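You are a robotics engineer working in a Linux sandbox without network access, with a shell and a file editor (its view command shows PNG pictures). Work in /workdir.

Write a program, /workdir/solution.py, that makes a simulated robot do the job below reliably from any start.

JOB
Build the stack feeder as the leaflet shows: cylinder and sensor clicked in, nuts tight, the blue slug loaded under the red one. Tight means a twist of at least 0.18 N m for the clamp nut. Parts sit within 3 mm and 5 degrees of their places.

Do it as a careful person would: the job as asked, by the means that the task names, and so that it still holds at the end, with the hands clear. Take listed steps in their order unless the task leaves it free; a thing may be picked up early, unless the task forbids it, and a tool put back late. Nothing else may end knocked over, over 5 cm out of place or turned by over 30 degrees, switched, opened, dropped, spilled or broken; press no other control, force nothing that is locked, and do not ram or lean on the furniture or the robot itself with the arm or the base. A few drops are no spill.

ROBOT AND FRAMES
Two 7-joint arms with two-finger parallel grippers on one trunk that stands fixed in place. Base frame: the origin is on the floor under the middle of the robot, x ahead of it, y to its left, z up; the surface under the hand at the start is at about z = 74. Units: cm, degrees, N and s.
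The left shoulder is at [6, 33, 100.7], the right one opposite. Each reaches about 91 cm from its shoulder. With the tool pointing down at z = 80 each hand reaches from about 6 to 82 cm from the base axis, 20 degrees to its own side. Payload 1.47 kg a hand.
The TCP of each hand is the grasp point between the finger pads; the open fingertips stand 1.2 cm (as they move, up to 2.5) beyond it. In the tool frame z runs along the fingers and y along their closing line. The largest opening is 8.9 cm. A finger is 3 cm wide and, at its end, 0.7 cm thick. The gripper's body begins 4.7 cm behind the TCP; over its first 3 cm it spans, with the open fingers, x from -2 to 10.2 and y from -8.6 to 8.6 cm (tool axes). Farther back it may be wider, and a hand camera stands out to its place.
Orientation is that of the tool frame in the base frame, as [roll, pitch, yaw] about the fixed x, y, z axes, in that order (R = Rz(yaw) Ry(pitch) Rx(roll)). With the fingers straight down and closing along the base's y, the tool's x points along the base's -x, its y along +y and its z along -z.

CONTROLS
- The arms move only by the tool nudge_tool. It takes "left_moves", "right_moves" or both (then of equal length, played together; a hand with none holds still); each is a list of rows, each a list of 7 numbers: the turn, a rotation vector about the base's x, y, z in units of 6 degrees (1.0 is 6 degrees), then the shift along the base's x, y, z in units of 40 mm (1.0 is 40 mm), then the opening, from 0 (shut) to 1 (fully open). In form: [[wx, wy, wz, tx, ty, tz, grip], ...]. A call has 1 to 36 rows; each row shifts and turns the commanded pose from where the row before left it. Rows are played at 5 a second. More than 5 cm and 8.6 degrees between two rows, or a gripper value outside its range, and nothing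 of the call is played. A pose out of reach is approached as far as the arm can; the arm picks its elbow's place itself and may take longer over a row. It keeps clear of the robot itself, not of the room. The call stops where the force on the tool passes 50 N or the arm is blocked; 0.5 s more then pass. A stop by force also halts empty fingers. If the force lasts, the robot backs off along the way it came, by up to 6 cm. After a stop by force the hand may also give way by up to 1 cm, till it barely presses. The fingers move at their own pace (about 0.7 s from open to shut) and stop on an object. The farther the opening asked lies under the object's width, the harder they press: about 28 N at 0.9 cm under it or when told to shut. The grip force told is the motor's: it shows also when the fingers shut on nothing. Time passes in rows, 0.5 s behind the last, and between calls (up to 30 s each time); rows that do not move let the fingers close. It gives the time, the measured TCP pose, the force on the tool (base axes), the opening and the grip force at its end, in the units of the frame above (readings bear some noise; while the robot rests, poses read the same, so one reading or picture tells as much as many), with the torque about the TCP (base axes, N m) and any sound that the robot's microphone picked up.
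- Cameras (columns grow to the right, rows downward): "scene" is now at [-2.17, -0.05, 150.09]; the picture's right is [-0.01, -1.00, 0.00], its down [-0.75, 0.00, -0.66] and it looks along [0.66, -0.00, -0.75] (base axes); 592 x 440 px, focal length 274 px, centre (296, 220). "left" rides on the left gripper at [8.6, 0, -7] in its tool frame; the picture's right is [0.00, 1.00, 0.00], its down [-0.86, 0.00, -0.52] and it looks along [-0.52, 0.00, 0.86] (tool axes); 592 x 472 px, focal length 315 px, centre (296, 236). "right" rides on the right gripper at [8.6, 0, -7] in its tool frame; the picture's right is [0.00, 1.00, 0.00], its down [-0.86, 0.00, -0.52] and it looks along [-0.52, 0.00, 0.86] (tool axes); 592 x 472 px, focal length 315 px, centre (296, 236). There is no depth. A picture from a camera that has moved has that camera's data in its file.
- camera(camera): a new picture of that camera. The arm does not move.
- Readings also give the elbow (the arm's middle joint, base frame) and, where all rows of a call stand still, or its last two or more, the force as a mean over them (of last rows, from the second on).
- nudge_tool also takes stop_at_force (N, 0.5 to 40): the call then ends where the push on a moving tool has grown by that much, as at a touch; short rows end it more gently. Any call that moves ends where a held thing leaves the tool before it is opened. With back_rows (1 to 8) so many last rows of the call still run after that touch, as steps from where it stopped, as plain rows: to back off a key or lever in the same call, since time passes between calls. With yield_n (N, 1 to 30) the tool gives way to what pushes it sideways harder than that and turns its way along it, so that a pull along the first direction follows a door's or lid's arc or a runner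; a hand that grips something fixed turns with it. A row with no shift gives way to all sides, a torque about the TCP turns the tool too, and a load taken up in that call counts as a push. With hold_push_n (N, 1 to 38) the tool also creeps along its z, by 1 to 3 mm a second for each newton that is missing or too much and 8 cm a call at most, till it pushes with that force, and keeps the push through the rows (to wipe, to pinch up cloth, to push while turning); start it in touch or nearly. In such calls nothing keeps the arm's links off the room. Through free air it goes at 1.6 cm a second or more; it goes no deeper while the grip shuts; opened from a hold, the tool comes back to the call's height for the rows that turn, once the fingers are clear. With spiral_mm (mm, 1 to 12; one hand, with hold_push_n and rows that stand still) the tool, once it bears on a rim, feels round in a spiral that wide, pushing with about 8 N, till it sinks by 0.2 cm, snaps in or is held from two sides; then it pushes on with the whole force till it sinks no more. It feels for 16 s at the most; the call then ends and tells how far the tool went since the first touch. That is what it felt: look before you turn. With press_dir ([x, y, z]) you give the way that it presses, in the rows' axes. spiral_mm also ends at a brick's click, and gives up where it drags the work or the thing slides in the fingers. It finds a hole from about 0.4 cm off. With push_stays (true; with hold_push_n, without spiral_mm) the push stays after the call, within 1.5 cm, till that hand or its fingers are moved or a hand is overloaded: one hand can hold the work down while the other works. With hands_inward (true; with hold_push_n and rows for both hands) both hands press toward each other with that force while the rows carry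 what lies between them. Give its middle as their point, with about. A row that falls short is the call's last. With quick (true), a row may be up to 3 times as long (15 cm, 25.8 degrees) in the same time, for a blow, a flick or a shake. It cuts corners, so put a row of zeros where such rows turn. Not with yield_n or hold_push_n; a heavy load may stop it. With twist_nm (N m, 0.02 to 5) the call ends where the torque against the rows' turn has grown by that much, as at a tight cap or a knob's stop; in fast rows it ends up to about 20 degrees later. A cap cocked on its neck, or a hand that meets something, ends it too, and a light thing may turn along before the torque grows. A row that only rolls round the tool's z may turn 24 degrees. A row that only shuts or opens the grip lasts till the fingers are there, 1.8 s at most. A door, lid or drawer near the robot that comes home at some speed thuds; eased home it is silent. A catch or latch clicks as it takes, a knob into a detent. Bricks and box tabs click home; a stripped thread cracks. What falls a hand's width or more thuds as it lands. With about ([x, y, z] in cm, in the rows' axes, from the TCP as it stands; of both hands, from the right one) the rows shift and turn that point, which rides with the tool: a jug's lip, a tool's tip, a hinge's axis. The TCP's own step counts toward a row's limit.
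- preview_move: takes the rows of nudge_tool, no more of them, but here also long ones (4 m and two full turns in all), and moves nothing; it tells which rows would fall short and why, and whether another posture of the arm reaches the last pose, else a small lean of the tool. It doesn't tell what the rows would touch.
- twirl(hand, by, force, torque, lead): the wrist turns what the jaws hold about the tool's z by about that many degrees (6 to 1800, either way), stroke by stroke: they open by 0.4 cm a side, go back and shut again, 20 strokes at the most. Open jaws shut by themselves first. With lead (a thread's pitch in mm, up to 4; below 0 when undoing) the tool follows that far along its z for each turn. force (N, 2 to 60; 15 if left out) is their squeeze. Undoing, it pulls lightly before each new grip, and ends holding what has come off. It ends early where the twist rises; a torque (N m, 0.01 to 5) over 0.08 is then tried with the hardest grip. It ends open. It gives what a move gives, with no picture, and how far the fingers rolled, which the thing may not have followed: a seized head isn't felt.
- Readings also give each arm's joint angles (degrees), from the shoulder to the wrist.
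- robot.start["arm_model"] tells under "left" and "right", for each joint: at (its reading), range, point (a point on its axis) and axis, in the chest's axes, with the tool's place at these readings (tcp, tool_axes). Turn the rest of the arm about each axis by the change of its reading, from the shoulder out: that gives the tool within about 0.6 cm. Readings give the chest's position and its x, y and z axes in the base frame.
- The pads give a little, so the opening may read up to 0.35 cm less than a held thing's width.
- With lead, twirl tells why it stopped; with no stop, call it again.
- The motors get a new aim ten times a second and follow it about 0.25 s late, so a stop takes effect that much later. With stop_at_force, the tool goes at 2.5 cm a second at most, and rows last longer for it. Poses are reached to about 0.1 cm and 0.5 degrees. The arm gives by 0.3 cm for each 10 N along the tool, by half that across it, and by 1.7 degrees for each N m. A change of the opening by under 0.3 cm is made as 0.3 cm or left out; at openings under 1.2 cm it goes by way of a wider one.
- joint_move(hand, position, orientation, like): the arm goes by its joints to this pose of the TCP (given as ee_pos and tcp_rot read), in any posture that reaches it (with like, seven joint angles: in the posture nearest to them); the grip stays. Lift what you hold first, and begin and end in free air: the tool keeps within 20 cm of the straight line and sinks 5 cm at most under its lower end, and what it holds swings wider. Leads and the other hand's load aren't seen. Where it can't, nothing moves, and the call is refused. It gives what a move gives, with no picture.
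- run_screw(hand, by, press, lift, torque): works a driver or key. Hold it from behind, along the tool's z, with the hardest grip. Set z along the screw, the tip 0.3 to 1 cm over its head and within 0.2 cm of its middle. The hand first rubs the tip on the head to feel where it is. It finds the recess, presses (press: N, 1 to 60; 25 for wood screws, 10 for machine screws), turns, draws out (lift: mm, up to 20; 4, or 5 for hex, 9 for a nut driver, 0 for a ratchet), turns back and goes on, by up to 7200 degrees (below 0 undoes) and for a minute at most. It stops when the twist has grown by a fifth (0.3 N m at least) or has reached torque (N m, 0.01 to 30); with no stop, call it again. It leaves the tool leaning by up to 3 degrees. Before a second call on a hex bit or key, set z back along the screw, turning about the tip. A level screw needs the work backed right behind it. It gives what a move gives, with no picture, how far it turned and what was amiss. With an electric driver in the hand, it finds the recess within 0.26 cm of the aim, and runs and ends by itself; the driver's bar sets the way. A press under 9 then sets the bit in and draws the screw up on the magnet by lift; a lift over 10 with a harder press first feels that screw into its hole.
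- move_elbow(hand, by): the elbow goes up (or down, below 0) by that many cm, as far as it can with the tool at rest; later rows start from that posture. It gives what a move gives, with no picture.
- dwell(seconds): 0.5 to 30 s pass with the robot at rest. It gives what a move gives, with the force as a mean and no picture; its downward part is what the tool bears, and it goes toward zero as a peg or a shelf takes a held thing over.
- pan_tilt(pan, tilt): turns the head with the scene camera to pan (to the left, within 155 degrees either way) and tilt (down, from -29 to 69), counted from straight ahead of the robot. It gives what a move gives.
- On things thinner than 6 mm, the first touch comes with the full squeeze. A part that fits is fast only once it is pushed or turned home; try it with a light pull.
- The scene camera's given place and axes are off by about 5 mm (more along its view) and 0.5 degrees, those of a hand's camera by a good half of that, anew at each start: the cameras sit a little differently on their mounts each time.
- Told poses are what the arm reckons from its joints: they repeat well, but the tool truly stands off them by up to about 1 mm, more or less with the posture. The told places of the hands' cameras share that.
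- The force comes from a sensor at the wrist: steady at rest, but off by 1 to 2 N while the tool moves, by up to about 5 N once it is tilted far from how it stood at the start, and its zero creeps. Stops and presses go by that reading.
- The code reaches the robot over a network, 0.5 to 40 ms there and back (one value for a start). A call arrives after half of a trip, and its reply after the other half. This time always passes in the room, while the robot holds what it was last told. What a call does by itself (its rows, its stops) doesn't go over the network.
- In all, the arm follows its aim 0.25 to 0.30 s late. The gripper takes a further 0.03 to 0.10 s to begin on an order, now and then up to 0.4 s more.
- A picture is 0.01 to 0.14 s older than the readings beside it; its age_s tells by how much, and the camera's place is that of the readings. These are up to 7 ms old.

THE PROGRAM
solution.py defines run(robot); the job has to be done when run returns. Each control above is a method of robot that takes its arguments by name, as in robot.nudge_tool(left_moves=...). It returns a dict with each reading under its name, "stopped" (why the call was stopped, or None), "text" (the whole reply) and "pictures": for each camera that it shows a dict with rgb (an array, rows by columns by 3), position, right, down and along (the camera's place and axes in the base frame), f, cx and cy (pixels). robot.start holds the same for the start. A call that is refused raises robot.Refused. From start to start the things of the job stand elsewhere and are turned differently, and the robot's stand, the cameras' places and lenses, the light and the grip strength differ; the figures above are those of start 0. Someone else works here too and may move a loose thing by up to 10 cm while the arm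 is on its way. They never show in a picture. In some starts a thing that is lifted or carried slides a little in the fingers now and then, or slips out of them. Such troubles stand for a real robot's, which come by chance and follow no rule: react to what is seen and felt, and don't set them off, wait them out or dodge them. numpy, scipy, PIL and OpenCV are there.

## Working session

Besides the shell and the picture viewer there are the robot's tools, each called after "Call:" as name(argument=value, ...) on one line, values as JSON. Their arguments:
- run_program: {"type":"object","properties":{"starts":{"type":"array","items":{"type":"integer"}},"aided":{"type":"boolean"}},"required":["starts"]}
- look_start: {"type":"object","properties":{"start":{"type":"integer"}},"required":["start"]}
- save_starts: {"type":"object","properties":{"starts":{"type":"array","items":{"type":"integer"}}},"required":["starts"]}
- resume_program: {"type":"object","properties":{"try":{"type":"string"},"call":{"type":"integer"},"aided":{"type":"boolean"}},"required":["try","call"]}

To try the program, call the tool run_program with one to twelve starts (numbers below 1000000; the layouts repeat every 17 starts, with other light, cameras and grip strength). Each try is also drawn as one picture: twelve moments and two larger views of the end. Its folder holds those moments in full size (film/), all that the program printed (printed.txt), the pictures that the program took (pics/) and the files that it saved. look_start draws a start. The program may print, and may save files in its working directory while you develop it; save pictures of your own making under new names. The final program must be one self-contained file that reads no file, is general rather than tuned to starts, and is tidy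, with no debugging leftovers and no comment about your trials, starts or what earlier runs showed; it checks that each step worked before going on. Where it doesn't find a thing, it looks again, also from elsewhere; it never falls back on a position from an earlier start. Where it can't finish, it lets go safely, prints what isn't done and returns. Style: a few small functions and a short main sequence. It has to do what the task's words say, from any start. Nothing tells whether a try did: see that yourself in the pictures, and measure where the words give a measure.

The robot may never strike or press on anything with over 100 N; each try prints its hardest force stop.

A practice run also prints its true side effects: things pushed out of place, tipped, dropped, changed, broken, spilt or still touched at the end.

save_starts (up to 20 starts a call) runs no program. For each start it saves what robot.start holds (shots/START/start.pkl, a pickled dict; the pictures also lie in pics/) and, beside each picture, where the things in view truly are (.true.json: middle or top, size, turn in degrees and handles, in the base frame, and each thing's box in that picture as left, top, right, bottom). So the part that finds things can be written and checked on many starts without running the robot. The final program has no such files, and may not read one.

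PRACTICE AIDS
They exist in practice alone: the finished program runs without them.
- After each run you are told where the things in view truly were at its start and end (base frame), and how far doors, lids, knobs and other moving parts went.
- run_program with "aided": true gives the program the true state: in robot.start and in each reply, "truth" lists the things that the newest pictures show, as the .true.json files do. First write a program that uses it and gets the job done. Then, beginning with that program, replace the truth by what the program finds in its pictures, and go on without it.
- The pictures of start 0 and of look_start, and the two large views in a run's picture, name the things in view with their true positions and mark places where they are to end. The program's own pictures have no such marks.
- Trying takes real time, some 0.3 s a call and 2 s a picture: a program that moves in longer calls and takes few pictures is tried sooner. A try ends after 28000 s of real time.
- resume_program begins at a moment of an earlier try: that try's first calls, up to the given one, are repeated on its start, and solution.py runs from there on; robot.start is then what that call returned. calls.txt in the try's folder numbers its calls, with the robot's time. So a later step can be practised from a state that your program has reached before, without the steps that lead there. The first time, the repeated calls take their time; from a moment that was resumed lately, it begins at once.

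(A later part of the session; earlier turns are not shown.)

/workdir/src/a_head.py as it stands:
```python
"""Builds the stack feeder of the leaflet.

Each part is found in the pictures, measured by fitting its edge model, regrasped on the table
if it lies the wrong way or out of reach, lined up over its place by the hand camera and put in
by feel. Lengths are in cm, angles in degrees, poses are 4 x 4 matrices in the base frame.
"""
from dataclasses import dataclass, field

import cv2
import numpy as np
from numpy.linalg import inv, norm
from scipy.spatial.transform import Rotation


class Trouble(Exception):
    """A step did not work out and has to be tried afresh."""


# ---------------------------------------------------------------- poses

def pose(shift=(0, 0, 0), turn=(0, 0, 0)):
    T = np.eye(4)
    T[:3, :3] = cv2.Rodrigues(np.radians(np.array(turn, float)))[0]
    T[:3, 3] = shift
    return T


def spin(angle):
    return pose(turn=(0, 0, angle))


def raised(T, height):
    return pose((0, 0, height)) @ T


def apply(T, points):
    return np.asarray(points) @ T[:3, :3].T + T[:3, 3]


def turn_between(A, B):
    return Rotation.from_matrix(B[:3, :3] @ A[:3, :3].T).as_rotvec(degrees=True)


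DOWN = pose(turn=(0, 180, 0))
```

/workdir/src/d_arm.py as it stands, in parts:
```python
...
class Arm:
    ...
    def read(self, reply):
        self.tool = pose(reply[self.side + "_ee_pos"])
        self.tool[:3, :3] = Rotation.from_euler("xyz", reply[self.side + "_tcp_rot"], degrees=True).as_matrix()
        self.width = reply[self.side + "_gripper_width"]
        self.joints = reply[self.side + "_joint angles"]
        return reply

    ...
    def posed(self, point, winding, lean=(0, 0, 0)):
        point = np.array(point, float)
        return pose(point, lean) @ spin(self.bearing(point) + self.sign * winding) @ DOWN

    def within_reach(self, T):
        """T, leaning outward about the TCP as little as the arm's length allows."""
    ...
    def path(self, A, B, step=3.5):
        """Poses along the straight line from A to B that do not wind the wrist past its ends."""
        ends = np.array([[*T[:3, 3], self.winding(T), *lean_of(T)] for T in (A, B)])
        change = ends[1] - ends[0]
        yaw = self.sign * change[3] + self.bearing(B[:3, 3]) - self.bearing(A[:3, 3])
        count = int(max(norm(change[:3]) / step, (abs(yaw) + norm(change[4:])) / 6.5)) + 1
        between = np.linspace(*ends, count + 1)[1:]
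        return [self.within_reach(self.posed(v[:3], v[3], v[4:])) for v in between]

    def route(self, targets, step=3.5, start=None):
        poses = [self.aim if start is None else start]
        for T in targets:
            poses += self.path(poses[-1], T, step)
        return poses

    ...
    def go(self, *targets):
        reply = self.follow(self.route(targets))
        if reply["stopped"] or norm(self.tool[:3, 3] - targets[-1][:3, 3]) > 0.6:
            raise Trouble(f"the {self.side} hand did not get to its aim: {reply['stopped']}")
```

View /workdir/start0/pics/000_scene.png

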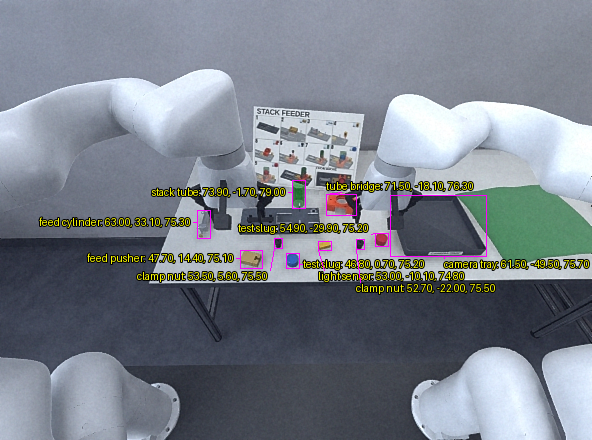

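```bash
cd /workdir && ls runs/005_start18 runs/005_start18/pics runs/005_start17 && cat runs/005_start17/printed.txt && tail -5 runs/005_start17/calls.txt | cut -c1-600; cat runs/005_start18/printed.txt; ls shots/1 shots/1/pics; cat shots/1/pics/*scene.true.json | head -c 4000; cat m_parts.py m_plate.py
```

```text
runs/005_start17:
calls.txt
film
film.png
pics
printed.txt
solution.py

runs/005_start18:
calls.txt
data.pkl
film
film.png
pics
printed.txt
solution.py

runs/005_start18/pics:
000_left.json
000_left.png
000_right.json
000_right.png
000_scene.json
000_scene.png
007_scene.json
007_scene.png
009_left.json
009_left.png
012_left.json
012_left.png
014_left.json
014_left.png
017_left.json
017_left.png
022_left.json
022_left.png
024_left.json
024_left.png
027_left.json
027_left.png
032_right.json
032_right.png
035_right.json
035_right.png
037_right.json
037_right.png
040_right.json
040_right.png
045_right.json
045_right.png
047_right.json
047_right.png
050_right.json
050_right.png
052_right.json
052_right.png
055_right.json
055_right.png
057_right.json
057_right.png
plate [65.5  5. ]
cal_left_20 [ 0.09  0.04 -0.11] [-0.19  0.11  0.26] [ 8.69  0.04 -6.95] [26.8, 23.5, -4.4, 92.3, 2.1, 64.3, -161.2]
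cal_left_120 [ 0.04  0.07 -0.09] [-0.18 -0.22 -0.04] [ 8.55  0.08 -6.95] [38.8, 24.2, -19.0, 92.8, 8.6, 64.2, -65.6]
cal_left_220 [ 0.06  0.09 -0.08] [ 0.   -0.    0.16] [ 8.56 -0.06 -6.96] [50.7, 27.1, -34.1, 92.1, 16.2, 65.8, 29.8]
cal_left_320 [ 0.02  0.1  -0.1 ] [-0.18 -0.09  0.26] [ 8.68 -0.04 -6.92] [63.8, 33.3, -52.4, 91.5, 27.9, 68.9, 122.7]
feed pusher_0 [-0.03  0.19 -0.34] [-0.11 -0.09 -0.17] [ 8.69  0.08 -6.94] [30.2, -4.1, -6.4, 135.7, -0.5, 48.2, -160.0]
test slug_3 [-0.01  0.12 -0.3 ] [0.16 0.16 0.06] [ 8.68  0.01 -6.95] [36.8, 7.5, 1.5, 121.7, -0.3, 51.0, -159.8]
feed cylinder_5 [-0.02  0.17 -0.33] [-0.1   0.28  0.1 ] [ 8.68  0.06 -6.91] [18.5, 17.3, -20.5, 109.8, 7.5, 54.4, -165.4]
clamp nut_8 [-0.09  0.18 -0.32] [ 0.2  -0.03  0.17] [ 8.66  0.03 -6.89] [33.9, 12.2, -4.2, 115.6, 0.9, 52.3, -160.6]
Traceback (most recent call last):
  File "solution.py", line 176, in run
    a.go(a.posed((c[0] - 6, c[1] + 5 * a.sign, 93), u)); snap('cal_%s_%d' % (a.side, u), a)
    ~~~~^^^^^^^^^^^^^^^^^^^^^^^^^^^^^^^^^^^^^^^^^^^^^^^
  File "solution.py", line 141, in go
    reply = self.follow(self.route(targets))
  File "solution.py", line 133, in follow
    reply = self.read(self.robot.nudge_tool(**{self.side + "_moves": self.rows(piece)}, **options))
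                      ~~~~~~~~~~~~~~~~~~~~~^^^^^^^^^^^^^^^^^^^^^^^^^^^^^^^^^^^^^^^^^^^^^^^^^^^^^^^
Refused: row 1 steps farther than a row can; nothing moved
22 41.0 s camera
23 43.2 s nudge_tool
24 43.2 s camera
25 47.5 s nudge_tool
26 48.5 s move_elbow
plate [70.  0.]
cal_left_20 [0.13 0.01 0.11] [ 0.07 -0.31  0.18] [ 8.59 -0.05 -6.94] [25.2, 37.1, 0.9, 70.8, -0.8, 71.9, -159.5]
cal_left_120 [ 0.04 -0.13  0.02] [0.08 0.21 0.08] [ 8.73 -0.02 -6.94] [36.3, 38.5, -16.1, 70.0, 10.4, 73.1, -65.3]
cal_left_220 [ 0.13 -0.11  0.02] [-0.02  0.1   0.08] [ 8.61  0.06 -6.9 ] [46.5, 41.7, -33.0, 69.5, 22.1, 75.0, 29.0]
cal_left_320 [ 0.09 -0.07 -0.03] [ 0.   -0.    0.08] [ 8.57 -0.   -6.93] [54.7, 46.6, -48.5, 69.0, 33.8, 78.3, 123.4]
feed cylinder_5 [ 0.21 -0.01  0.04] [ 0.12 -0.08 -0.24] [ 8.61 -0.06 -6.92] [-9.9, 46.5, 29.7, 67.1, -22.4, 71.8, -149.4]
light sensor_6 [0.24 0.06 0.05] [ 0.09 -0.29 -0.14] [ 8.64 -0.08 -6.96] [-28.4, 17.9, 34.3, 110.8, -12.4, 54.6, -151.4]
clamp nut_8 [0.24 0.12 0.06] [ 0.19 -0.21  0.12] [ 8.61 -0.05 -6.92] [-13.3, 22.8, 41.2, 106.7, -18.0, 57.0, -147.8]
cal_right_20 [0.09 0.03 0.1 ] [-0.09 -0.11  0.03] [ 8.62 -0.06 -7.03] [21.8, 37.3, 6.1, 70.6, -3.9, 72.3, -158.0]
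cal_right_120 [0.09 0.05 0.1 ] [0.11 0.19 0.03] [ 8.58 -0.   -7.07] [31.4, 37.6, -8.6, 70.2, 5.6, 72.6, -63.0]
cal_right_220 [0.1  0.03 0.1 ] [ 0.02  0.1  -0.07] [ 8.63  0.05 -7.04] [42.4, 39.9, -26.1, 69.9, 17.1, 74.0, 31.3]
cal_right_320 [0.13 0.04 0.2 ] [-0.04 -0.09 -0.17] [ 8.69 -0.   -7.  ] [51.9, 44.3, -42.8, 69.3, 29.1, 76.9, 125.7]
feed pusher_0 [0.08 0.15 0.01] [ 0.1   0.01 -0.12] [ 8.61 -0.05 -7.02] [8.4, 6.7, 16.3, 122.6, -2.3, 50.9, -158.1]
tube bridge_1 [0.11 0.05 0.02] [0.03 0.1  0.06] [ 8.59 -0.04 -7.06] [-3.2, 10.2, 5.8, 117.7, -1.2, 52.3, -159.1]
stack tube_2 [ 0.12  0.23 -0.04] [0.   0.   0.18] [ 8.62 -0.07 -7.01] [-1.4, 40.7, 2.9, 71.6, -2.0, 67.8, -159.0]
test slug_3 [ 0.11  0.22 -0.03] [-0.2   0.03 -0.08] [ 8.62 -0.04 -7.05] [2.3, -2.7, 10.0, 133.5, 0.4, 49.2, -159.9]
test slug_4 [ 0.06  0.21 -0.08] [-0.11 -0.09  0.12] [ 8.61 -0.04 -7.02] [6.0, 23.2, 11.5, 100.0, -5.5, 57.2, -156.2]
clamp nut_7 [ 0.03  0.21 -0.08] [-0.12  0.34  0.21] [ 8.6  -0.05 -7.03] [2.5, 36.2, 5.0, 79.2, -3.3, 65.1, -158.1]
wall 45.19472289085388
shots/1:
pics
start.pkl

shots/1/pics:
000_left.json
000_left.png
000_left.true.json
000_right.json
000_right.png
000_right.true.json
000_scene.json
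000_scene.png
000_scene.true.json
{"time_s": 0.0, "things": [{"name": "feed pusher", "centre": [52.9, -11.8, 75.1], "size": [6.0, 4.0, 2.2], "yaw": 1.0, "tilt": 0, "foot_top_z": [74.0, 76.2], "box": [314, 230, 327, 247]}, {"name": "tube bridge", "centre": [59.5, -30.8, 76.3], "size": [5.6, 10.8, 4.7], "yaw": -8.0, "tilt": 0, "foot_top_z": [74.0, 78.7], "box": [351, 212, 382, 231]}, {"name": "stack tube", "centre": [75.2, -32.6, 79.0], "size": [4.8, 4.8, 10.0], "yaw": 100.0, "tilt": 0, "foot_top_z": [74.0, 84.0]}, {"name": "test slug", "centre": [51.3, -23.3, 75.2], "size": [4.0, 4.0, 2.5], "yaw": -136.0, "tilt": 0, "foot_top_z": [74.0, 76.5], "box": [345, 234, 357, 246]}, {"name": "test slug", "centre": [64.4, -16.6, 75.2], "size": [4.0, 4.0, 2.5], "yaw": 42.0, "tilt": 0, "foot_top_z": [74.0, 76.5], "box": [323, 209, 333, 220]}, {"name": "feed cylinder", "centre": [83.1, 22.1, 75.3], "size": [12.2, 2.6, 3.6], "yaw": -27.0, "tilt": 90, "foot_top_z": [74.0, 76.6], "box": [230, 179, 245, 193]}, {"name": "light sensor", "centre": [62.3, 29.9, 74.8], "size": [2.0, 1.6, 4.0], "yaw": -59.0, "tilt": 90, "foot_top_z": [74.0, 75.6], "box": [209, 220, 218, 230]}, {"name": "clamp nut", "centre": [72.8, -26.1, 75.5], "size": [2.6, 2.6, 3.0], "yaw": -19.0, "tilt": 0, "foot_top_z": [74.0, 77.0]}, {"name": "clamp nut", "centre": [59.1, 9.9, 75.5], "size": [2.6, 2.6, 3.0], "yaw": 67.0, "tilt": 0, "foot_top_z": [74.0, 77.0], "box": [259, 223, 266, 232]}]}from measure import *
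import json, m_plate
D = json.load(open('plate.json')); D.update(Lf=0, Lk=0, Rf=0, Rk=0, uh=4.5, wr=.45)
F = 'runs/003_start0/'; F4 = 'runs/004_start0/'
L = lambda *pats: [ld(f) for pat in pats for f in sorted(glob.glob(pat))]
vs = L(F + 'studs*.pkl', F + 'peg*.pkl', F + 'clip*.pkl', 'runs/002_start0/plate.pkl', F + 'cyl_270_-25.pkl')
solve(D, ['Px', 'Py', 'Pz', 'Pa', 'uh', 'wr', 'ur'] + [s + k for s in 'LR' for k in 'xyzabc'], vs, m_plate.build, m_plate.place, (3, 2, 2, 1.5))
C = {k: D[k] for k in CAM}; json.dump(C, open('cam0.json', 'w'))
out = []
def go(name, G, build, xyz, yaw, R0, views, fixed=(), show=(0, 1), rnd=False):
    print('==', name)
    D = {**C, **G, 'Px': xyz[0], 'Py': xyz[1], 'Pz': xyz[2], 'Pa': yaw}
    place = lambda D, p: pose([D['Px'], D['Py'], D['Pz']], [0, 0, D['Pa']]) @ pose(turn=R0)
    P = ['Px', 'Py'] + ([] if rnd else ['Pa'])
    b = lambda D, p: build(type('o', (), D))
    solve(D, P, views, b, place, (5, 3), verbose=False)
    ims = solve(D, P + ['Pz'] + [k for k in G if k not in fixed], views, b, place, (4, 4, 3, 3, 2, 2, 1.5), prior={'Pz': .02})
    out.extend(ims[i] for i in show)
go('pusher', dict(hx=3, hy=2, h=2.2, a=-2.3, b=-1.7, n=.4, w=.8, fl=.55), lambda g: [box(g.b, g.hx, -g.hy, g.hy, 0, g.h), box(-g.hx, g.b, -g.hy, g.hy, 0, g.fl)] +
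   [m for s in (-1, 1) for m in (box(-g.hx, g.a, s * g.n, s * g.hy, g.fl, g.h), box(g.a, g.b, s * g.w, s * g.hy, g.fl, g.h))], (47.7, 14.4, 74), 74, (0, 0, 0), L(F4 + 'pusher*.pkl'), show=(3, 4))
go('cyl', dict(hl=4.5, c=3.1, s=1.3, r=1.12, rr=.25, k0=7.35, k1=7.7, kr=.65, px=3.8, pr=.38, pz=2.0, br=.45, bz=2.3), lambda g: [box(-g.hl, -g.c, -g.s, g.s, -g.s, g.s), box(g.c, g.hl, -g.s, g.s, -g.s, g.s), rod(g.r, -g.c, g.c, axis=0), rod(g.rr, g.hl, g.k0, axis=0), rod(g.kr, g.k0, g.k1, axis=0)] +
   [m for s in (-1, 1) for m in (rod(g.pr, g.s, g.pz, (s * g.px, 0)), rod(g.br, g.pz, g.bz, (s * g.px, 0)))], (64.6, 32.6, 75.3), 179, (90, 0, 0), L(F + 'cyl*.pkl'), show=(0, 2))
go('sensor', dict(hx=1, hy=.8, hz=2, sx=.55, sy=.45, m=-.6), lambda g: [box(-g.hx, g.hx, -g.hy, g.hy, -g.hz, g.hz), prism(np.array([(-g.sx, -g.sy), (g.sx, -g.sy), (g.sx, g.sy), (-g.sx, g.sy)]), -g.hz - .04, -g.hz, 2)], (53, -10.1, 74.8), 16, (90, 0, 0), L(F + 'sensor*.pkl'), show=(2,))
go('nut', dict(r=1.27, h=3, k=1.8, n=.7, fr=.95, fh=.25, hr=.32), lambda g: [rod(g.r, g.k, g.h), rod(g.n, g.fh, g.k), rod(g.fr, 0, g.fh), rod(g.hr, g.h, g.h + .02)], (52.7, -22, 74), 0, (0, 0, 0), L(F + 'nut*.pkl'), show=(0, 2), rnd=True)
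go('bridge', dict(hx=2.8, hy=5.4, g=2.2, lh=2.7, h=3.4, cr=2.8, ch=4.7, ci=2.45, hr=.33, uy=4.2), lambda g: [box(-g.hx, g.hx, -g.hy, g.hy, g.lh, g.h), rod(g.cr, g.h, g.ch), rod(g.ci, g.ch, g.ch + .02)] +
   [m for s in (-1, 1) for m in (box(-g.hx, g.hx, s * g.g, s * g.hy, 0, g.lh), rod(g.hr, g.h, g.h + .02, (0, s * g.uy)))], (71.5, -18.1, 74), 166, (0, 0, 0), L(F + 'bridge*.pkl'), show=(0, 1))
go('tube', dict(r=2.4, h=10, ri=2.15), lambda g: [rod(g.r, 0, g.h), rod(g.ri, g.h, g.h + .02)], (73.9, -1.7, 74), 0, (0, 0, 0), L(F + 'tube*.pkl', F + 'studs_-90_0.pkl', F + 'studs_-180_0.pkl', F4 + 'hand_side.pkl'), show=(0,), rnd=True)
sheet(out, 'v/a.png')
from measure import *
import json
def build(D, p):
    g = lambda k: D[k]
    m = [box(-g('hx'), g('hx'), -g('hy'), g('hy'), -g('th'), 0), box(g('l0'), g('l1'), g('l2'), g('l3'), 0, .02),
         box(g('s0'), g('s1'), -g('sw'), g('sw'), 0, g('sh')), box(g('c0'), g('c1'), -g('cw'), g('cw'), 0, g('ch')),
         box(g('gx') - g('bx'), g('gx') + g('bx'), g('gy') - g('by'), g('gy') + g('by'), 0, .02),
         box(g('gx') - g('ga'), g('gx') + g('ga'), g('gy') - g('gb'), g('gy') + g('gb'), 0, g('gh'))]
    cm = (g('c0') + g('c1')) / 2
    for s in (-1, 1):
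        m += [box(g('r0'), g('r1'), s * g('ri'), s * g('ro'), 0, g('rh')), box(g('r2'), g('r3'), s * g('ri'), s * g('ro'), 0, g('rh')),
              rod(g('ur'), 0, g('uh'), (g('ux'), s * g('uy'))), box(cm + s * g('e0'), cm + s * g('e1'), -g('ew'), g('ew'), 0, g('eh'))]
        for t in (-1, 1):
            m += [box(cm + s * g('t0'), cm + s * g('t1'), t * g('ti'), t * g('to'), 0, g('tz')), rod(g('wr'), 0, .025, (s * g('wx'), t * g('wy')))]
    return m
def place(D, p): return pose([D['Px'], D['Py'], D['Pz']], [0, 0, D['Pa']])
if __name__ == '__main__':
    G = dict(hx=14.5, hy=6, th=1.2, l0=-11, l1=-.9, l2=-4.75, l3=-3.6, s0=-1.5, s1=-1.15, sw=1.9, sh=.6, c0=-12.05, c1=-2.9, cw=1.2, ch=.1, gx=12.5, gy=3.75, bx=1.1, by=.9, ga=.5, gb=.35, gh=1.2,
         r0=-1.5, r1=4.15, r2=10.35, r3=14.15, ri=2.1, ro=2.5, rh=.8, ur=.3, uh=4.8, ux=7.25, uy=4.2, e0=4.6, e1=4.85, ew=.9, eh=1., t0=3.3, t1=4.4, ti=1.35, to=1.6, tz=1.4, wr=.42, wx=13.8, wy=5.25)
    D = {**CAM, **G, 'Px': 64.5, 'Py': 5.2, 'Pz': 75.2, 'Pa': -90.3}
    F = 'runs/003_start0/'
    vR = [ld(f) for f in sorted(glob.glob(F + 'studs*.pkl') + glob.glob(F + 'peg*.pkl') + [F + 'clip_0_-25.pkl', F + 'pusher_-270_0.pkl'])]
    vL = [ld(f) for f in sorted(glob.glob(F + 'clipL*.pkl'))] + [ld('runs/002_start0/plate.pkl'), ld(F + 'cyl_270_-25.pkl')]
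    D['Rx'] = .15; D['Ry'] = -.3
    P = ['Px', 'Py', 'Pz', 'Pa']; cams = [s + k for s in 'LR' for k in 'xyzabc']
    solve(D, P + cams, vR + vL, lambda D, p: build(D, p)[:2], place, (16, 12, 8, 5, 3))
    ims = solve(D, P + cams + [k for k in G if k != 'hx'], vR + vL, build, place, (4, 3, 3, 2, 2))
    ims = solve(D, P + cams + list(G) + ['Lf', 'Lk', 'Rf', 'Rk'], vR + vL, build, place, (2, 2, 1.5, 1.5))
    json.dump(D, open('plate.json', 'w'))
    sheet([ims[i] for i in (1, 6, 7, 11)], 'v/a.png')
```

```bash
cd /workdir && ls v runs/002_start0 runs/003_start0 runs/004_start0 && cat up.py crop.py && python3 - <<'E'
import json,glob
for s in range(17):
    th={}
    for f in glob.glob(f'shots/{s}/pics/*.true.json'):
        for t in json.load(open(f))['things']:
            th[t['name'],tuple(t['centre'])]=t
    print(s, '; '.join(f"{k[0].split()[-1]} {k[1][0]:.0f},{k[1][1]:.0f} y{t['yaw']:.0f}" + (f" t{t['tilt']} z{t['centre'][2]}" if k[0].split()[-1] in('cylinder','sensor') or t['tilt'] else '') for k,t in sorted(th.items())))
E
```

```text
runs/002_start0:
calls.txt
film
film.png
leaf0.pkl
leaf0.png
leaf1.pkl
leaf1.png
leaf2.pkl
leaf2.png
leaf3.pkl
leaf3.png
leaf_all.pkl
leaf_all.png
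pics
plate.pkl
plate.png
printed.txt
solution.py

runs/003_start0:
bridge_-14_-25.pkl
bridge_-14_-25.png
bridge_-90_0.pkl
bridge_-90_0.png
bridge_0_0.pkl
bridge_0_0.png
calls.txt
clipL_0_0.pkl
clipL_0_0.png
clipL_180_0.pkl
clipL_180_0.png
clipL_270_0.pkl
clipL_270_0.png
clipL_90_0.pkl
clipL_90_0.png
clip_0_-25.pkl
clip_0_-25.png
cyl_0_0.pkl
cyl_0_0.png
cyl_180_0.pkl
cyl_180_0.png
cyl_270_-25.pkl
cyl_270_-25.png
cyl_270_0.pkl
cyl_270_0.png
cyl_90_-25.pkl
cyl_90_-25.png
cyl_90_0.pkl
cyl_90_0.png
film
film.png
nut_-270_0.pkl
nut_-270_0.png
nut_-90_0.pkl
nut_-90_0.png
nut_0_-25.pkl
nut_0_-25.png
peg_-90_0.pkl
peg_-90_0.png
peg_0_-25.pkl
peg_0_-25.png
peg_0_0.pkl
peg_0_0.png
pics
printed.txt
pusher_-180_0.pkl
pusher_-180_0.png
pusher_-270_0.pkl
pusher_-270_0.png
pusher_-90_0.pkl
pusher_-90_0.png
pusher_0_0.pkl
pusher_0_0.png
sensor_-180_0.pkl
sensor_-180_0.png
sensor_-270_0.pkl
sensor_-270_0.png
sensor_-90_0.pkl
sensor_-90_0.png
sensor_0_0.pkl
sensor_0_0.png
solution.py
studs_-180_0.pkl
studs_-180_0.png
studs_-270_0.pkl
studs_-270_0.png
studs_-90_0.pkl
studs_-90_0.png
studs_0_-25.pkl
studs_0_-25.png
studs_0_0.pkl
studs_0_0.png
tube_0_-25.pkl
tube_0_-25.png

runs/004_start0:
calls.txt
film
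film.png
fingers_0.pkl
fingers_0.png
fingers_100.pkl
fingers_100.png
fingers_15.pkl
fingers_15.png
fingers_30.pkl
fingers_30.png
fingers_45.pkl
fingers_45.png
fingers_60.pkl
fingers_60.png
fingers_80.pkl
fingers_80.png
hand_front_0.pkl
hand_front_0.png
hand_front_100.pkl
hand_front_100.png
hand_front_30.pkl
hand_front_30.png
hand_front_60.pkl
hand_front_60.png
hand_side.pkl
hand_side.png
pics
printed.txt
pusher_0_0.pkl
pusher_0_0.png
pusher_180_0.pkl
pusher_180_0.png
pusher_270_0.pkl
pusher_270_0.png
pusher_75_-25.pkl
pusher_75_-25.png
pusher_90_0.pkl
pusher_90_0.png
slug_0_0.pkl
slug_0_0.png
solution.py

v:
a.png
b.png
c.png
scenes0.png
scenes1.png
scenes2.png
import sys, cv2, numpy as np
# up.py out scale rot files...
out, sc, rot = sys.argv[1], float(sys.argv[2]), int(sys.argv[3])
ims=[cv2.imread(f) for f in sys.argv[4:]]
ims=[cv2.resize(i[::-1,::-1] if rot else i,None,fx=sc,fy=sc,interpolation=cv2.INTER_CUBIC) for i in ims]
n=len(ims); c=1 if n==1 else 2 if n<=4 else 3
h=max(i.shape[0] for i in ims); w=max(i.shape[1] for i in ims)
W=np.zeros((h*((n+c-1)//c),w*c,3),np.uint8)
for k,i in enumerate(ims): W[k//c*h:k//c*h+i.shape[0],k%c*w:k%c*w+i.shape[1]]=i
cv2.imwrite(out,W)
import sys, cv2, numpy as np
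# crop.py out scale half cols files...
out, sc, h, c = sys.argv[1], float(sys.argv[2]), int(sys.argv[3]), int(sys.argv[4])
ims=[]
for f in sys.argv[5:]:
    i=cv2.imread(f)[236-h:236+h,296-h:296+h][::-1,::-1]
    i=cv2.resize(i,None,fx=sc,fy=sc,interpolation=cv2.INTER_CUBIC); cv2.putText(i,f.split('/')[-1],(5,15),0,.5,(0,255,255)); ims.append(i)
n=len(ims); h=ims[0].shape[0]
W=np.zeros((h*((n+c-1)//c),h*c,3),np.uint8)
for k,i in enumerate(ims): W[k//c*h:k//c*h+h,k%c*h:k%c*h+h]=i
cv2.imwrite(out,W)
0 tray 62,-50 y-90; nut 53,-22 y2; nut 54,6 y64; cylinder 63,33 y179 t90 z75.3; pusher 48,14 y74; sensor 53,-10 y16 t90 z74.8; tube 74,-2 y131; slug 47,1 y-3; slug 55,-30 y12; bridge 72,-18 y166
1 nut 59,10 y67; nut 73,-26 y-19; cylinder 83,22 y-27 t90 z75.3; pusher 53,-12 y1; sensor 62,30 y-59 t90 z74.8; tube 75,-33 y100; slug 51,-23 y-136; slug 64,-17 y42; bridge 60,-31 y-8
2 tray 56,-54 y-90; nut 40,-6 y35; nut 73,-17 y35; cylinder 46,14 y44 t90 z75.3; pusher 51,35 y-2; sensor 38,24 y-176 t90 z74.8; tube 50,-22 y-177; slug 42,-23 y24; slug 47,1 y-62; bridge 69,-34 y-89
3 tray 62,-60 y-90; nut 50,14 y-101; nut 52,-34 y68; cylinder 51,23 y-178 t90 z75.3; pusher 66,21 y85; leaflet 82,8 y-92; sensor 54,2 y-11 t90 z74.8; tube 62,-37 y-42; slug 52,-15 y-24; slug 53,-24 y108; bridge 73,-24 y139
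4 nut 39,20 y-13; nut 40,-1 y-86; cylinder 56,24 y168 t90 z75.3; pusher 50,35 y80; leaflet 84,12 y-81; sensor 46,17 y-20 t90 z74.8; tube 71,-32 y-166; slug 40,-28 y-131; slug 42,9 y-137; bridge 53,-22 y-124
5 nut 45,-6 y-134; nut 50,-13 y-171; cylinder 62,33 y-131 t90 z75.3; pusher 46,34 y-66; sensor 54,15 y147 t90 z74.8; tube 57,-26 y-54; slug 59,-9 y20; slug 78,11 y-42; bridge 47,2 y82
6 nut 51,-19 y144; nut 61,-20 y114; cylinder 69,25 y2 t90 z75.3; pusher 48,15 y72; sensor 69,39 y133 t90 z74.8; tube 68,-21 y114; slug 57,-32 y-169; slug 64,-30 y-27; bridge 50,-9 y-17
7 nut 40,-16 y-158; nut 67,-8 y68; cylinder 57,31 y17 t90 z75.3; pusher 45,12 y-35; sensor 47,24 y-44 t90 z74.8; tube 65,-15 y-28; slug 40,19 y-70; slug 46,-3 y111; bridge 54,-15 y-51
8 tray 62,-54 y-90; nut 54,2 y-30; nut 71,-19 y-24; cylinder 73,21 y50 t90 z75.3; pusher 49,12 y-153; sensor 49,5 y39 t90 z74.8; tube 49,-18 y94; slug 48,-26 y-56; slug 48,-6 y159; bridge 60,-25 y102
9 nut 58,29 y95; nut 76,-7 y84; cylinder 59,42 y169 t90 z75.3; pusher 74,28 y-45; sensor 47,18 y128 t90 z74.8; tube 75,-15 y125; slug 54,12 y-94; slug 54,0 y65; bridge 63,-13 y20
10 nut 60,-13 y-63; nut 70,14 y-66; cylinder 76,26 y101 t90 z75.3; pusher 58,7 y-50; sensor 67,23 y126 t90 z74.8; tube 80,-33 y131; slug 55,-20 y69; slug 55,-37 y-164; bridge 66,-30 y93
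11 nut 75,8 y-117; nut 78,-20 y155; cylinder 58,19 y-144 t90 z75.3; pusher 72,30 y-100; sensor 52,-7 y-33 t90 z74.8; tube 62,-35 y171; slug 46,13 y-38; slug 47,-33 y36; bridge 54,-21 y-139
12 nut 45,1 y60; nut 49,-25 y-126; cylinder 51,32 y15 t90 z75.3; pusher 49,10 y-99; sensor 62,36 y-49 t90 z74.8; tube 46,-16 y154; slug 56,-30 y116; slug 78,-8 y148; bridge 68,-30 y148
13 tray 62,-54 y-90; nut 50,-8 y108; nut 51,11 y-20; cylinder 59,24 y102 t90 z75.3; pusher 47,18 y-42; sensor 50,-1 y90 t90 z74.8; tube 76,-35 y77; slug 73,-27 y-178; slug 77,-17 y-122; bridge 53,-26 y-77
14 nut 53,-28 y106; nut 59,-33 y148; cylinder 44,26 y-91 t90 z75.3; pusher 60,16 y-99; sensor 55,-1 y-64 t90 z74.8; tube 50,-34 y-13; slug 53,-8 y61; slug 75,-15 y175; bridge 76,-30 y141
15 nut 41,-1 y-57; nut 49,-16 y108; cylinder 55,36 y-44 t90 z75.3; pusher 46,25 y152; sensor 40,20 y-177 t90 z74.8; tube 75,-25 y-127; slug 48,3 y-170; slug 69,-11 y-95; bridge 59,-18 y106
16 nut 50,-18 y127; nut 70,-12 y55; cylinder 61,43 y-25 t90 z75.3; pusher 54,16 y-86; sensor 68,30 y77 t90 z74.8; tube 59,-10 y178; slug 55,7 y46; slug 61,25 y0; bridge 63,-24 y-117
```

```bash
cd /workdir && python3 up.py v/a.png 1.5 0 runs/002_start0/leaf0.png runs/002_start0/leaf1.png runs/002_start0/leaf2.png runs/002_start0/leaf3.png && python3 crop.py v/b.png 1.9 110 4 runs/003_start0/cyl_0_0.png runs/003_start0/cyl_270_-25.png runs/003_start0/sensor_0_0.png runs/003_start0/sensor_-90_0.png runs/003_start0/sensor_-270_0.png runs/004_start0/pusher_75_-25.png runs/003_start0/nut_0_-25.png runs/003_start0/bridge_-14_-25.png runs/003_start0/tube_0_-25.png runs/003_start0/studs_0_-25.png runs/003_start0/peg_0_-25.png runs/003_start0/clip_0_-25.png
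```

```text
(no output)
```

View /workdir/v/a.png

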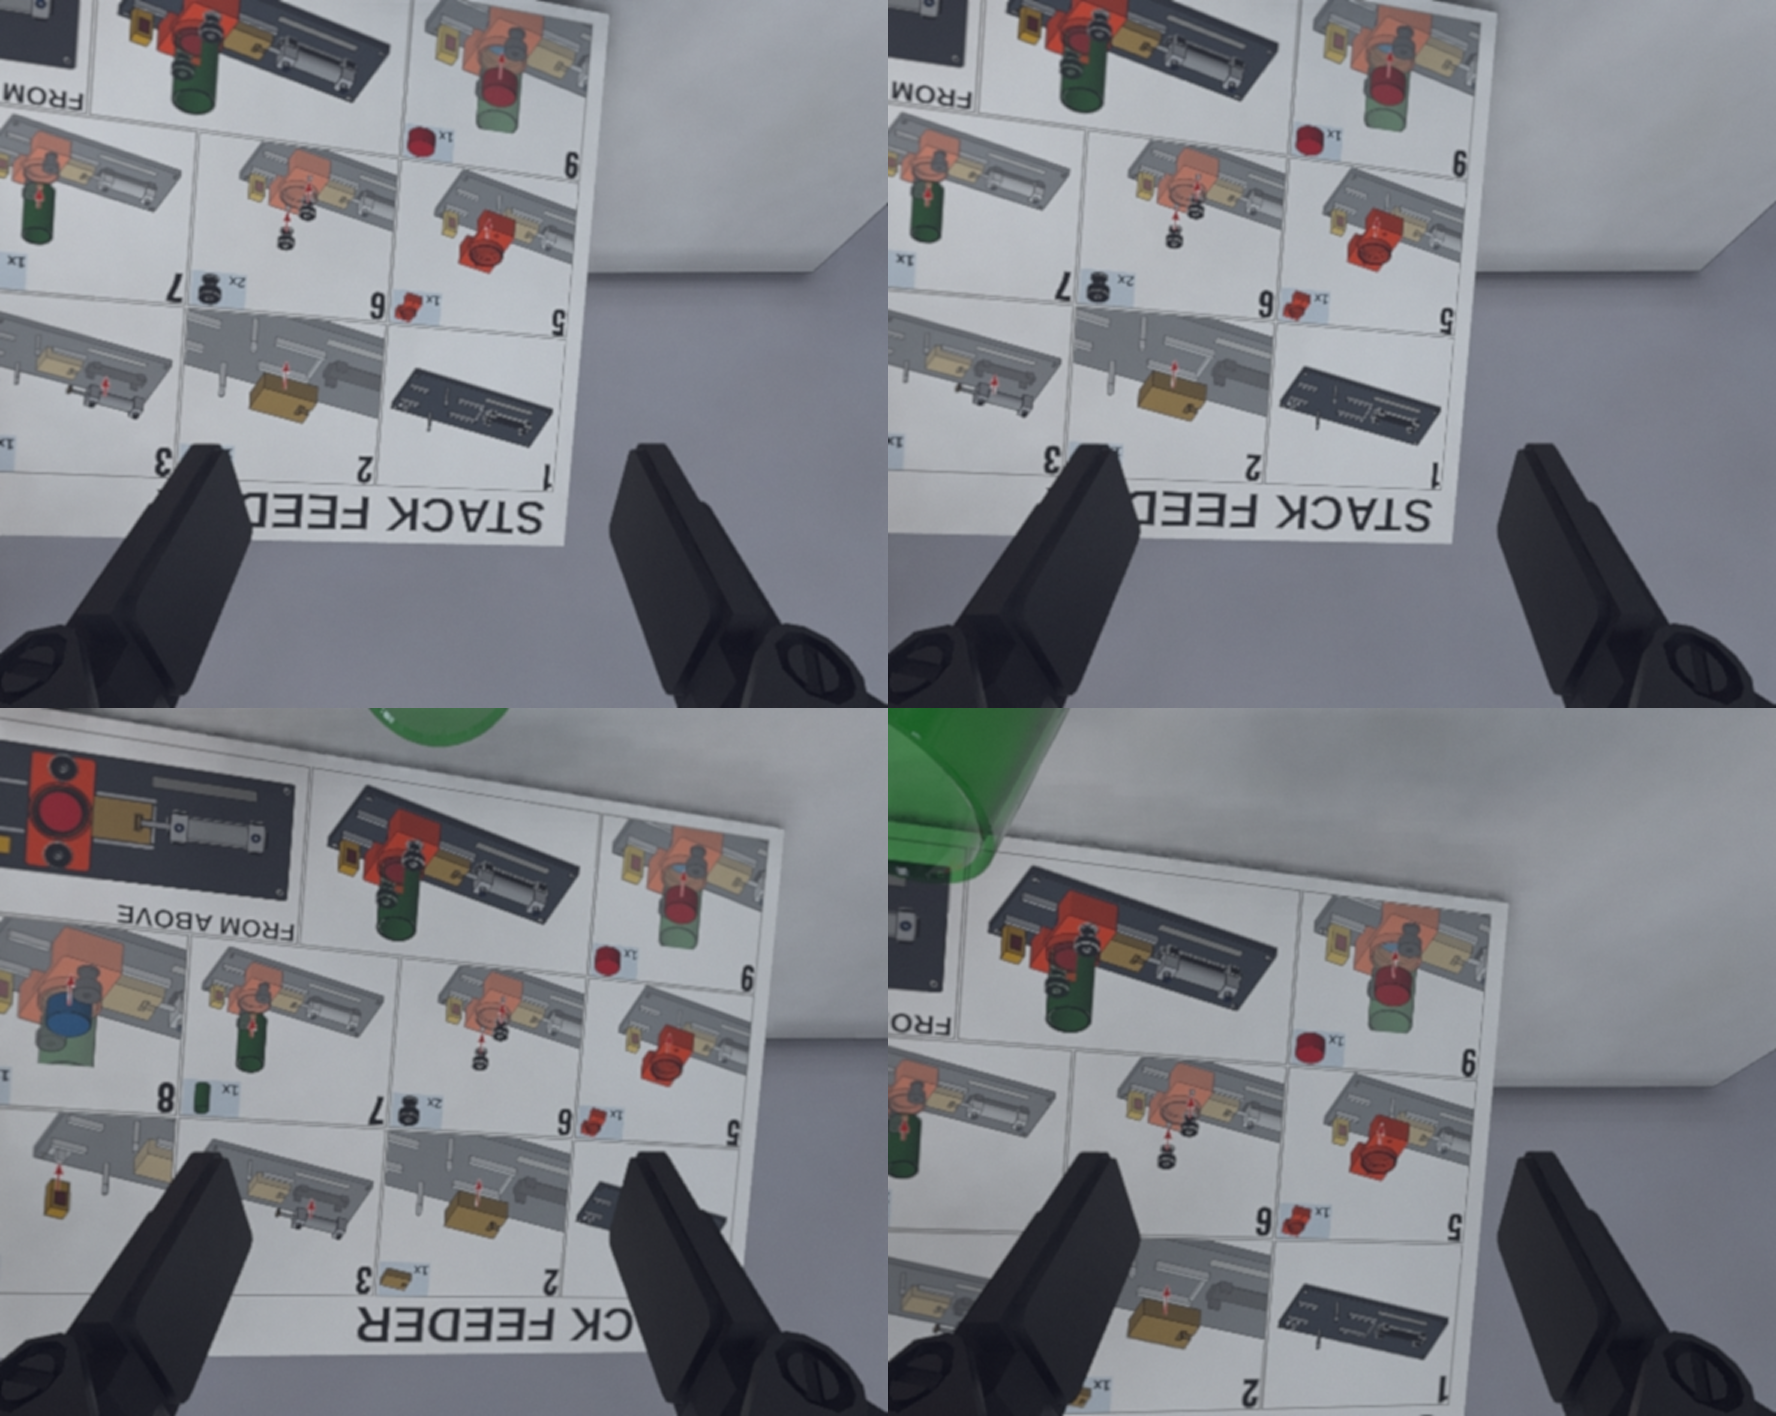

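View /workdir/v/b.png

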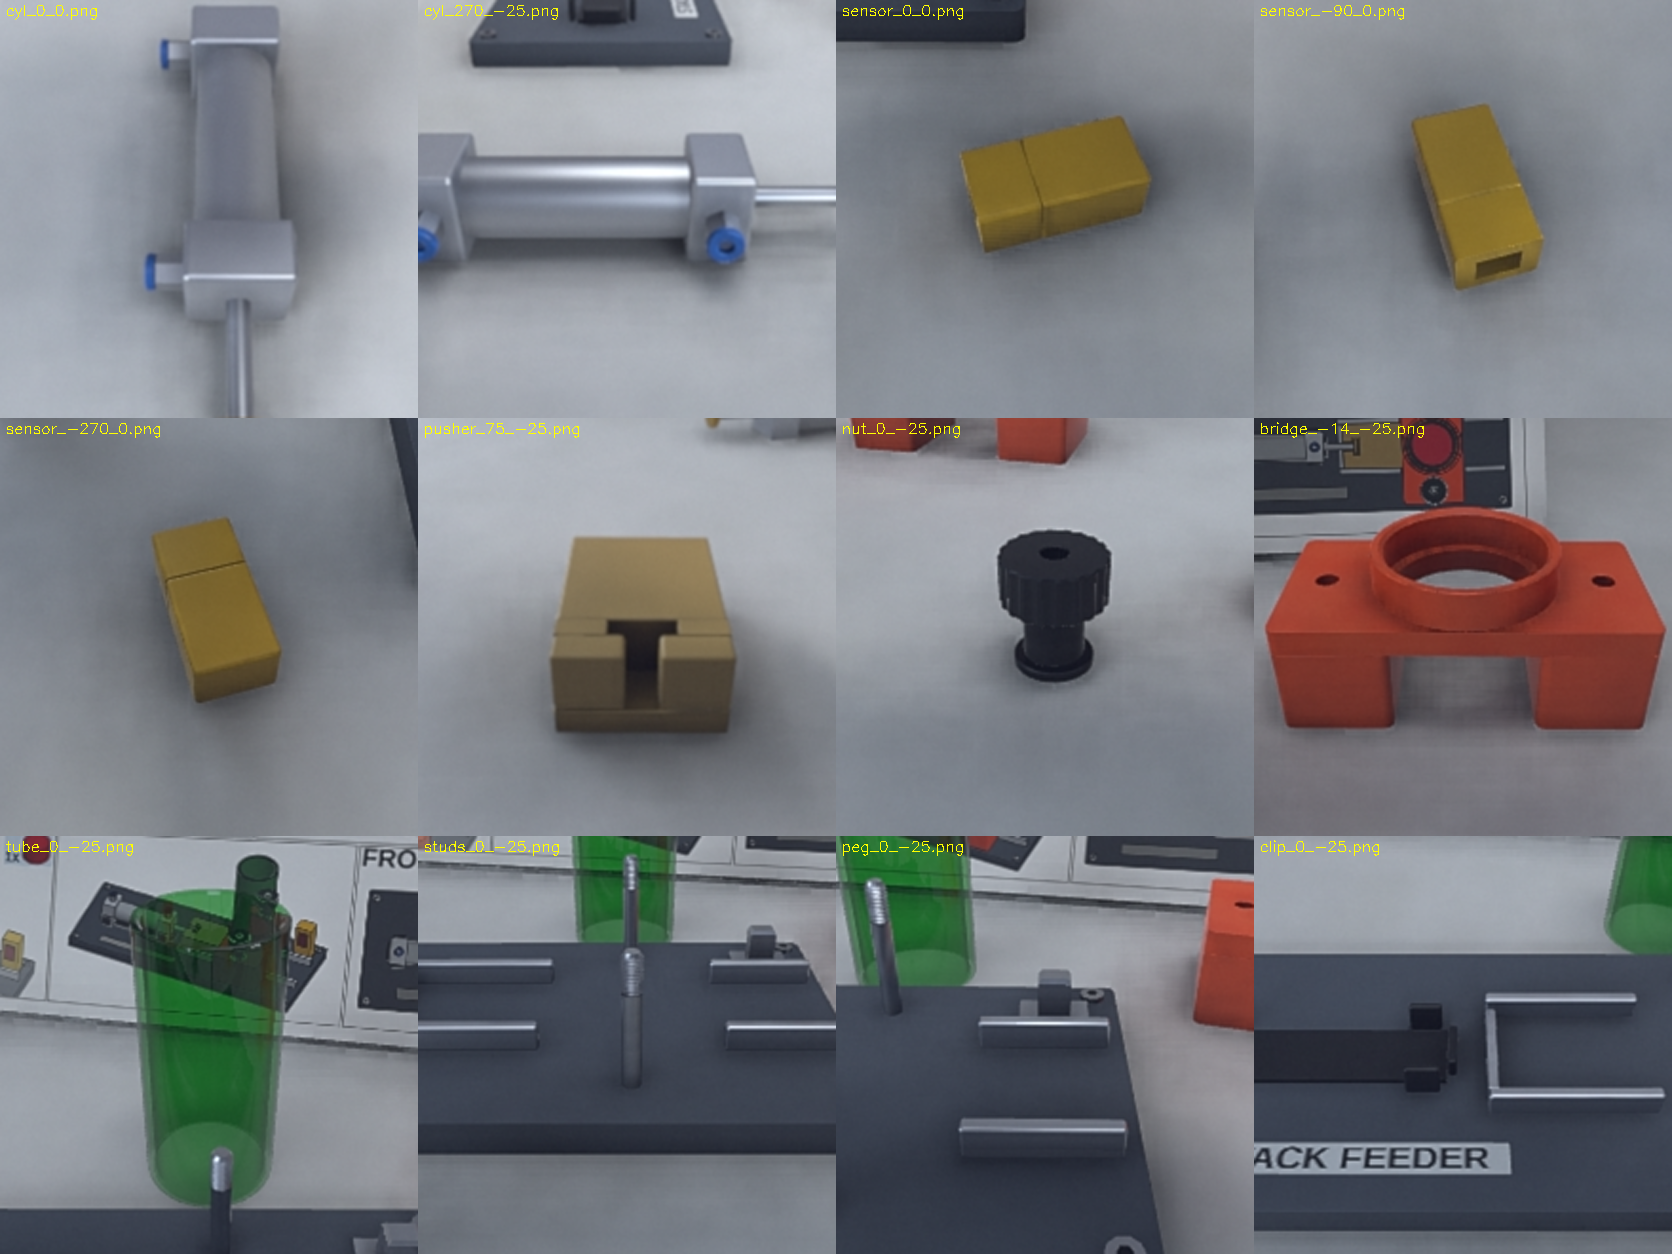

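```bash
cd /workdir && python3 - <<'E'
import pickle
s=pickle.load(open('shots/1/start.pkl','rb'))
print(s.keys()); print(s['arm_model']['left'])
E
python3 - <<'E'
import re
p='/workdir/src/d_arm.py'; s=open(p).read()
old=s[s.index("        change = ends[1] - ends[0]"):s.index("    def route(")]
new='''        count = int(norm(B[:3, 3] - A[:3, 3]) / step) + 1
        while True:
            between = np.linspace(*ends, count + 1)[1:]
            poses = [self.within_reach(self.posed(v[:3], v[3], v[4:])) for v in between]
            widest = max(norm(turn_between(*pair)) for pair in zip([A] + poses, poses))
            if widest < 8 or count > 200:
                return poses
            count = int(count * widest / 7.5) + 1

'''
open(p,'w').write(s.replace(old,new))
E
cat > /workdir/x_collect.py <<'E'

import pickle, time
def run(robot):
    t0 = time.time()
    arms = [Arm(robot, 'left'), Arm(robot, 'right')]
    things = {}
    def note(r):
        for t in r.get('truth') or []: things[t['name'], round(t['centre'][0]), round(t['centre'][1])] = t
    note(robot.start)
    data = {}
    def snap(key, a=None):
        r = robot.camera(camera=a.side if a else 'scene'); p = r['pictures'][a.side if a else 'scene']; note(r)
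        if a: p.update(tool=a.tool, aim=a.aim, width=a.width, side=a.side)
        p['truth'] = r['truth']; data[key] = p
        return p
    def park(a):
        T = a.posed((33, 48 * a.sign, 103), 60)
        a.go(raised(a.aim, max(0, 98 - a.aim[2, 3])), T)
        a.read(robot.move_elbow(hand=a.side, by=15))
    for a in arms: park(a)
    robot.pan_tilt(pan=0, tilt=50)
    p = snap('scene')
    xs = np.arange(45, 85, .5); ys = np.arange(-25, 40, .5)
    X, Y = np.meshgrid(xs, ys, indexing='ij'); P = np.stack([X, Y, X * 0 + 75], -1) - p['position']
    d = P @ p['along']; im = cv2.remap(p['rgb'], (P @ p['right'] / d * p['f'] + p['cx']).astype('f4'), (P @ p['down'] / d * p['f'] + p['cy']).astype('f4'), cv2.INTER_LINEAR).max(2).astype('f4')
    i, j = np.unravel_index(cv2.blur(im, (58, 24)).argmin(), im.shape); c = np.array([xs[i], ys[j]]); print('plate', c)
    for a in arms:
        for u in (20, 120, 220, 320):
            a.go(a.posed((c[0] - 6, c[1] + 5 * a.sign, 93), u)); snap('cal_%s_%d' % (a.side, u), a)
        a.read(robot.move_elbow(hand=a.side, by=15))
        for k, t in enumerate(list(things.values())):
            q = np.array(t['centre'])
            if t['name'] in ('leaflet', 'camera tray') or (q[1] > 0) != (a.sign > 0) or abs(q[1]) > 48: continue
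            for u in (45, 315) if k % 2 else (315, 45):
                T = a.posed((*q[:2], 89 if t['name'] != 'stack tube' else 93), u); T[:3, 3] += 3 * T[:3, 0]
                try: a.go(a.within_reach(T))
                except Trouble as e: print(e); a.read(robot.move_elbow(hand=a.side, by=15)); a.aim = a.tool
                snap('%s_%d_%d' % (t['name'], k, u), a)['thing'] = t
            if a.joints[2] < -45 or a.joints[2] > 45: a.read(robot.move_elbow(hand=a.side, by=15))
        park(a)
    snap('scene2')
    pickle.dump((data, list(things.values()), c), open('data.pkl', 'wb'))
    print('wall', time.time() - t0)
E
cd /workdir && cat src/a_head.py src/d_arm.py x_collect.py > solution.py
```

```text
dict_keys(['stopped', 'text', 't', 'left_ee_pos', 'left_tcp_rot', 'left_wrist_force', 'left_moment', 'left_gripper_width', 'left_finger_force', 'left_joint angles', 'left_elbow', 'right_ee_pos', 'right_tcp_rot', 'right_wrist_force', 'right_moment', 'right_gripper_width', 'right_finger_force', 'right_joint angles', 'right_elbow', 'chest position', 'chest axes', 'head pan, tilt', 'pictures', 'arm_model'])
{'at': [38.85, -18.68, -15.4, 123.0, -5.05, 75.13, -154.47], 'range': [[-175.0, 175.0], [-116.0, 118.0], [-175.0, 175.0], [-3.0, 181.0], [-175.0, 175.0], [-95.0, 178.0], [-175.0, 175.0]], 'point': [[6.0, 33.0, 0.0], [6.0, 33.0, 0.0], [-1.31, 38.89, 27.76], [3.3, 36.96, 29.38], [35.26, 22.46, 28.04], [35.26, 22.46, 28.04], [42.11, 19.19, 18.33]], 'axis': [[0.0, 0.0, -1.0], [0.6273, 0.7788, 0.0], [0.2494, -0.2009, -0.9473], [0.4088, 0.9086, -0.0851], [-0.8721, 0.4164, 0.257], [0.4309, 0.9024, -0.0001], [0.0004, -0.0001, 1.0]], 'slides': [False, False, False, False, False, False, False], 'tcp': [42.1, 19.19, 3.35], 'tool_axes': [[-1.0, -0.0001, 0.0004], [-0.0001, 1.0, 0.0001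], [-0.0004, 0.0001, -1.0]]}
```

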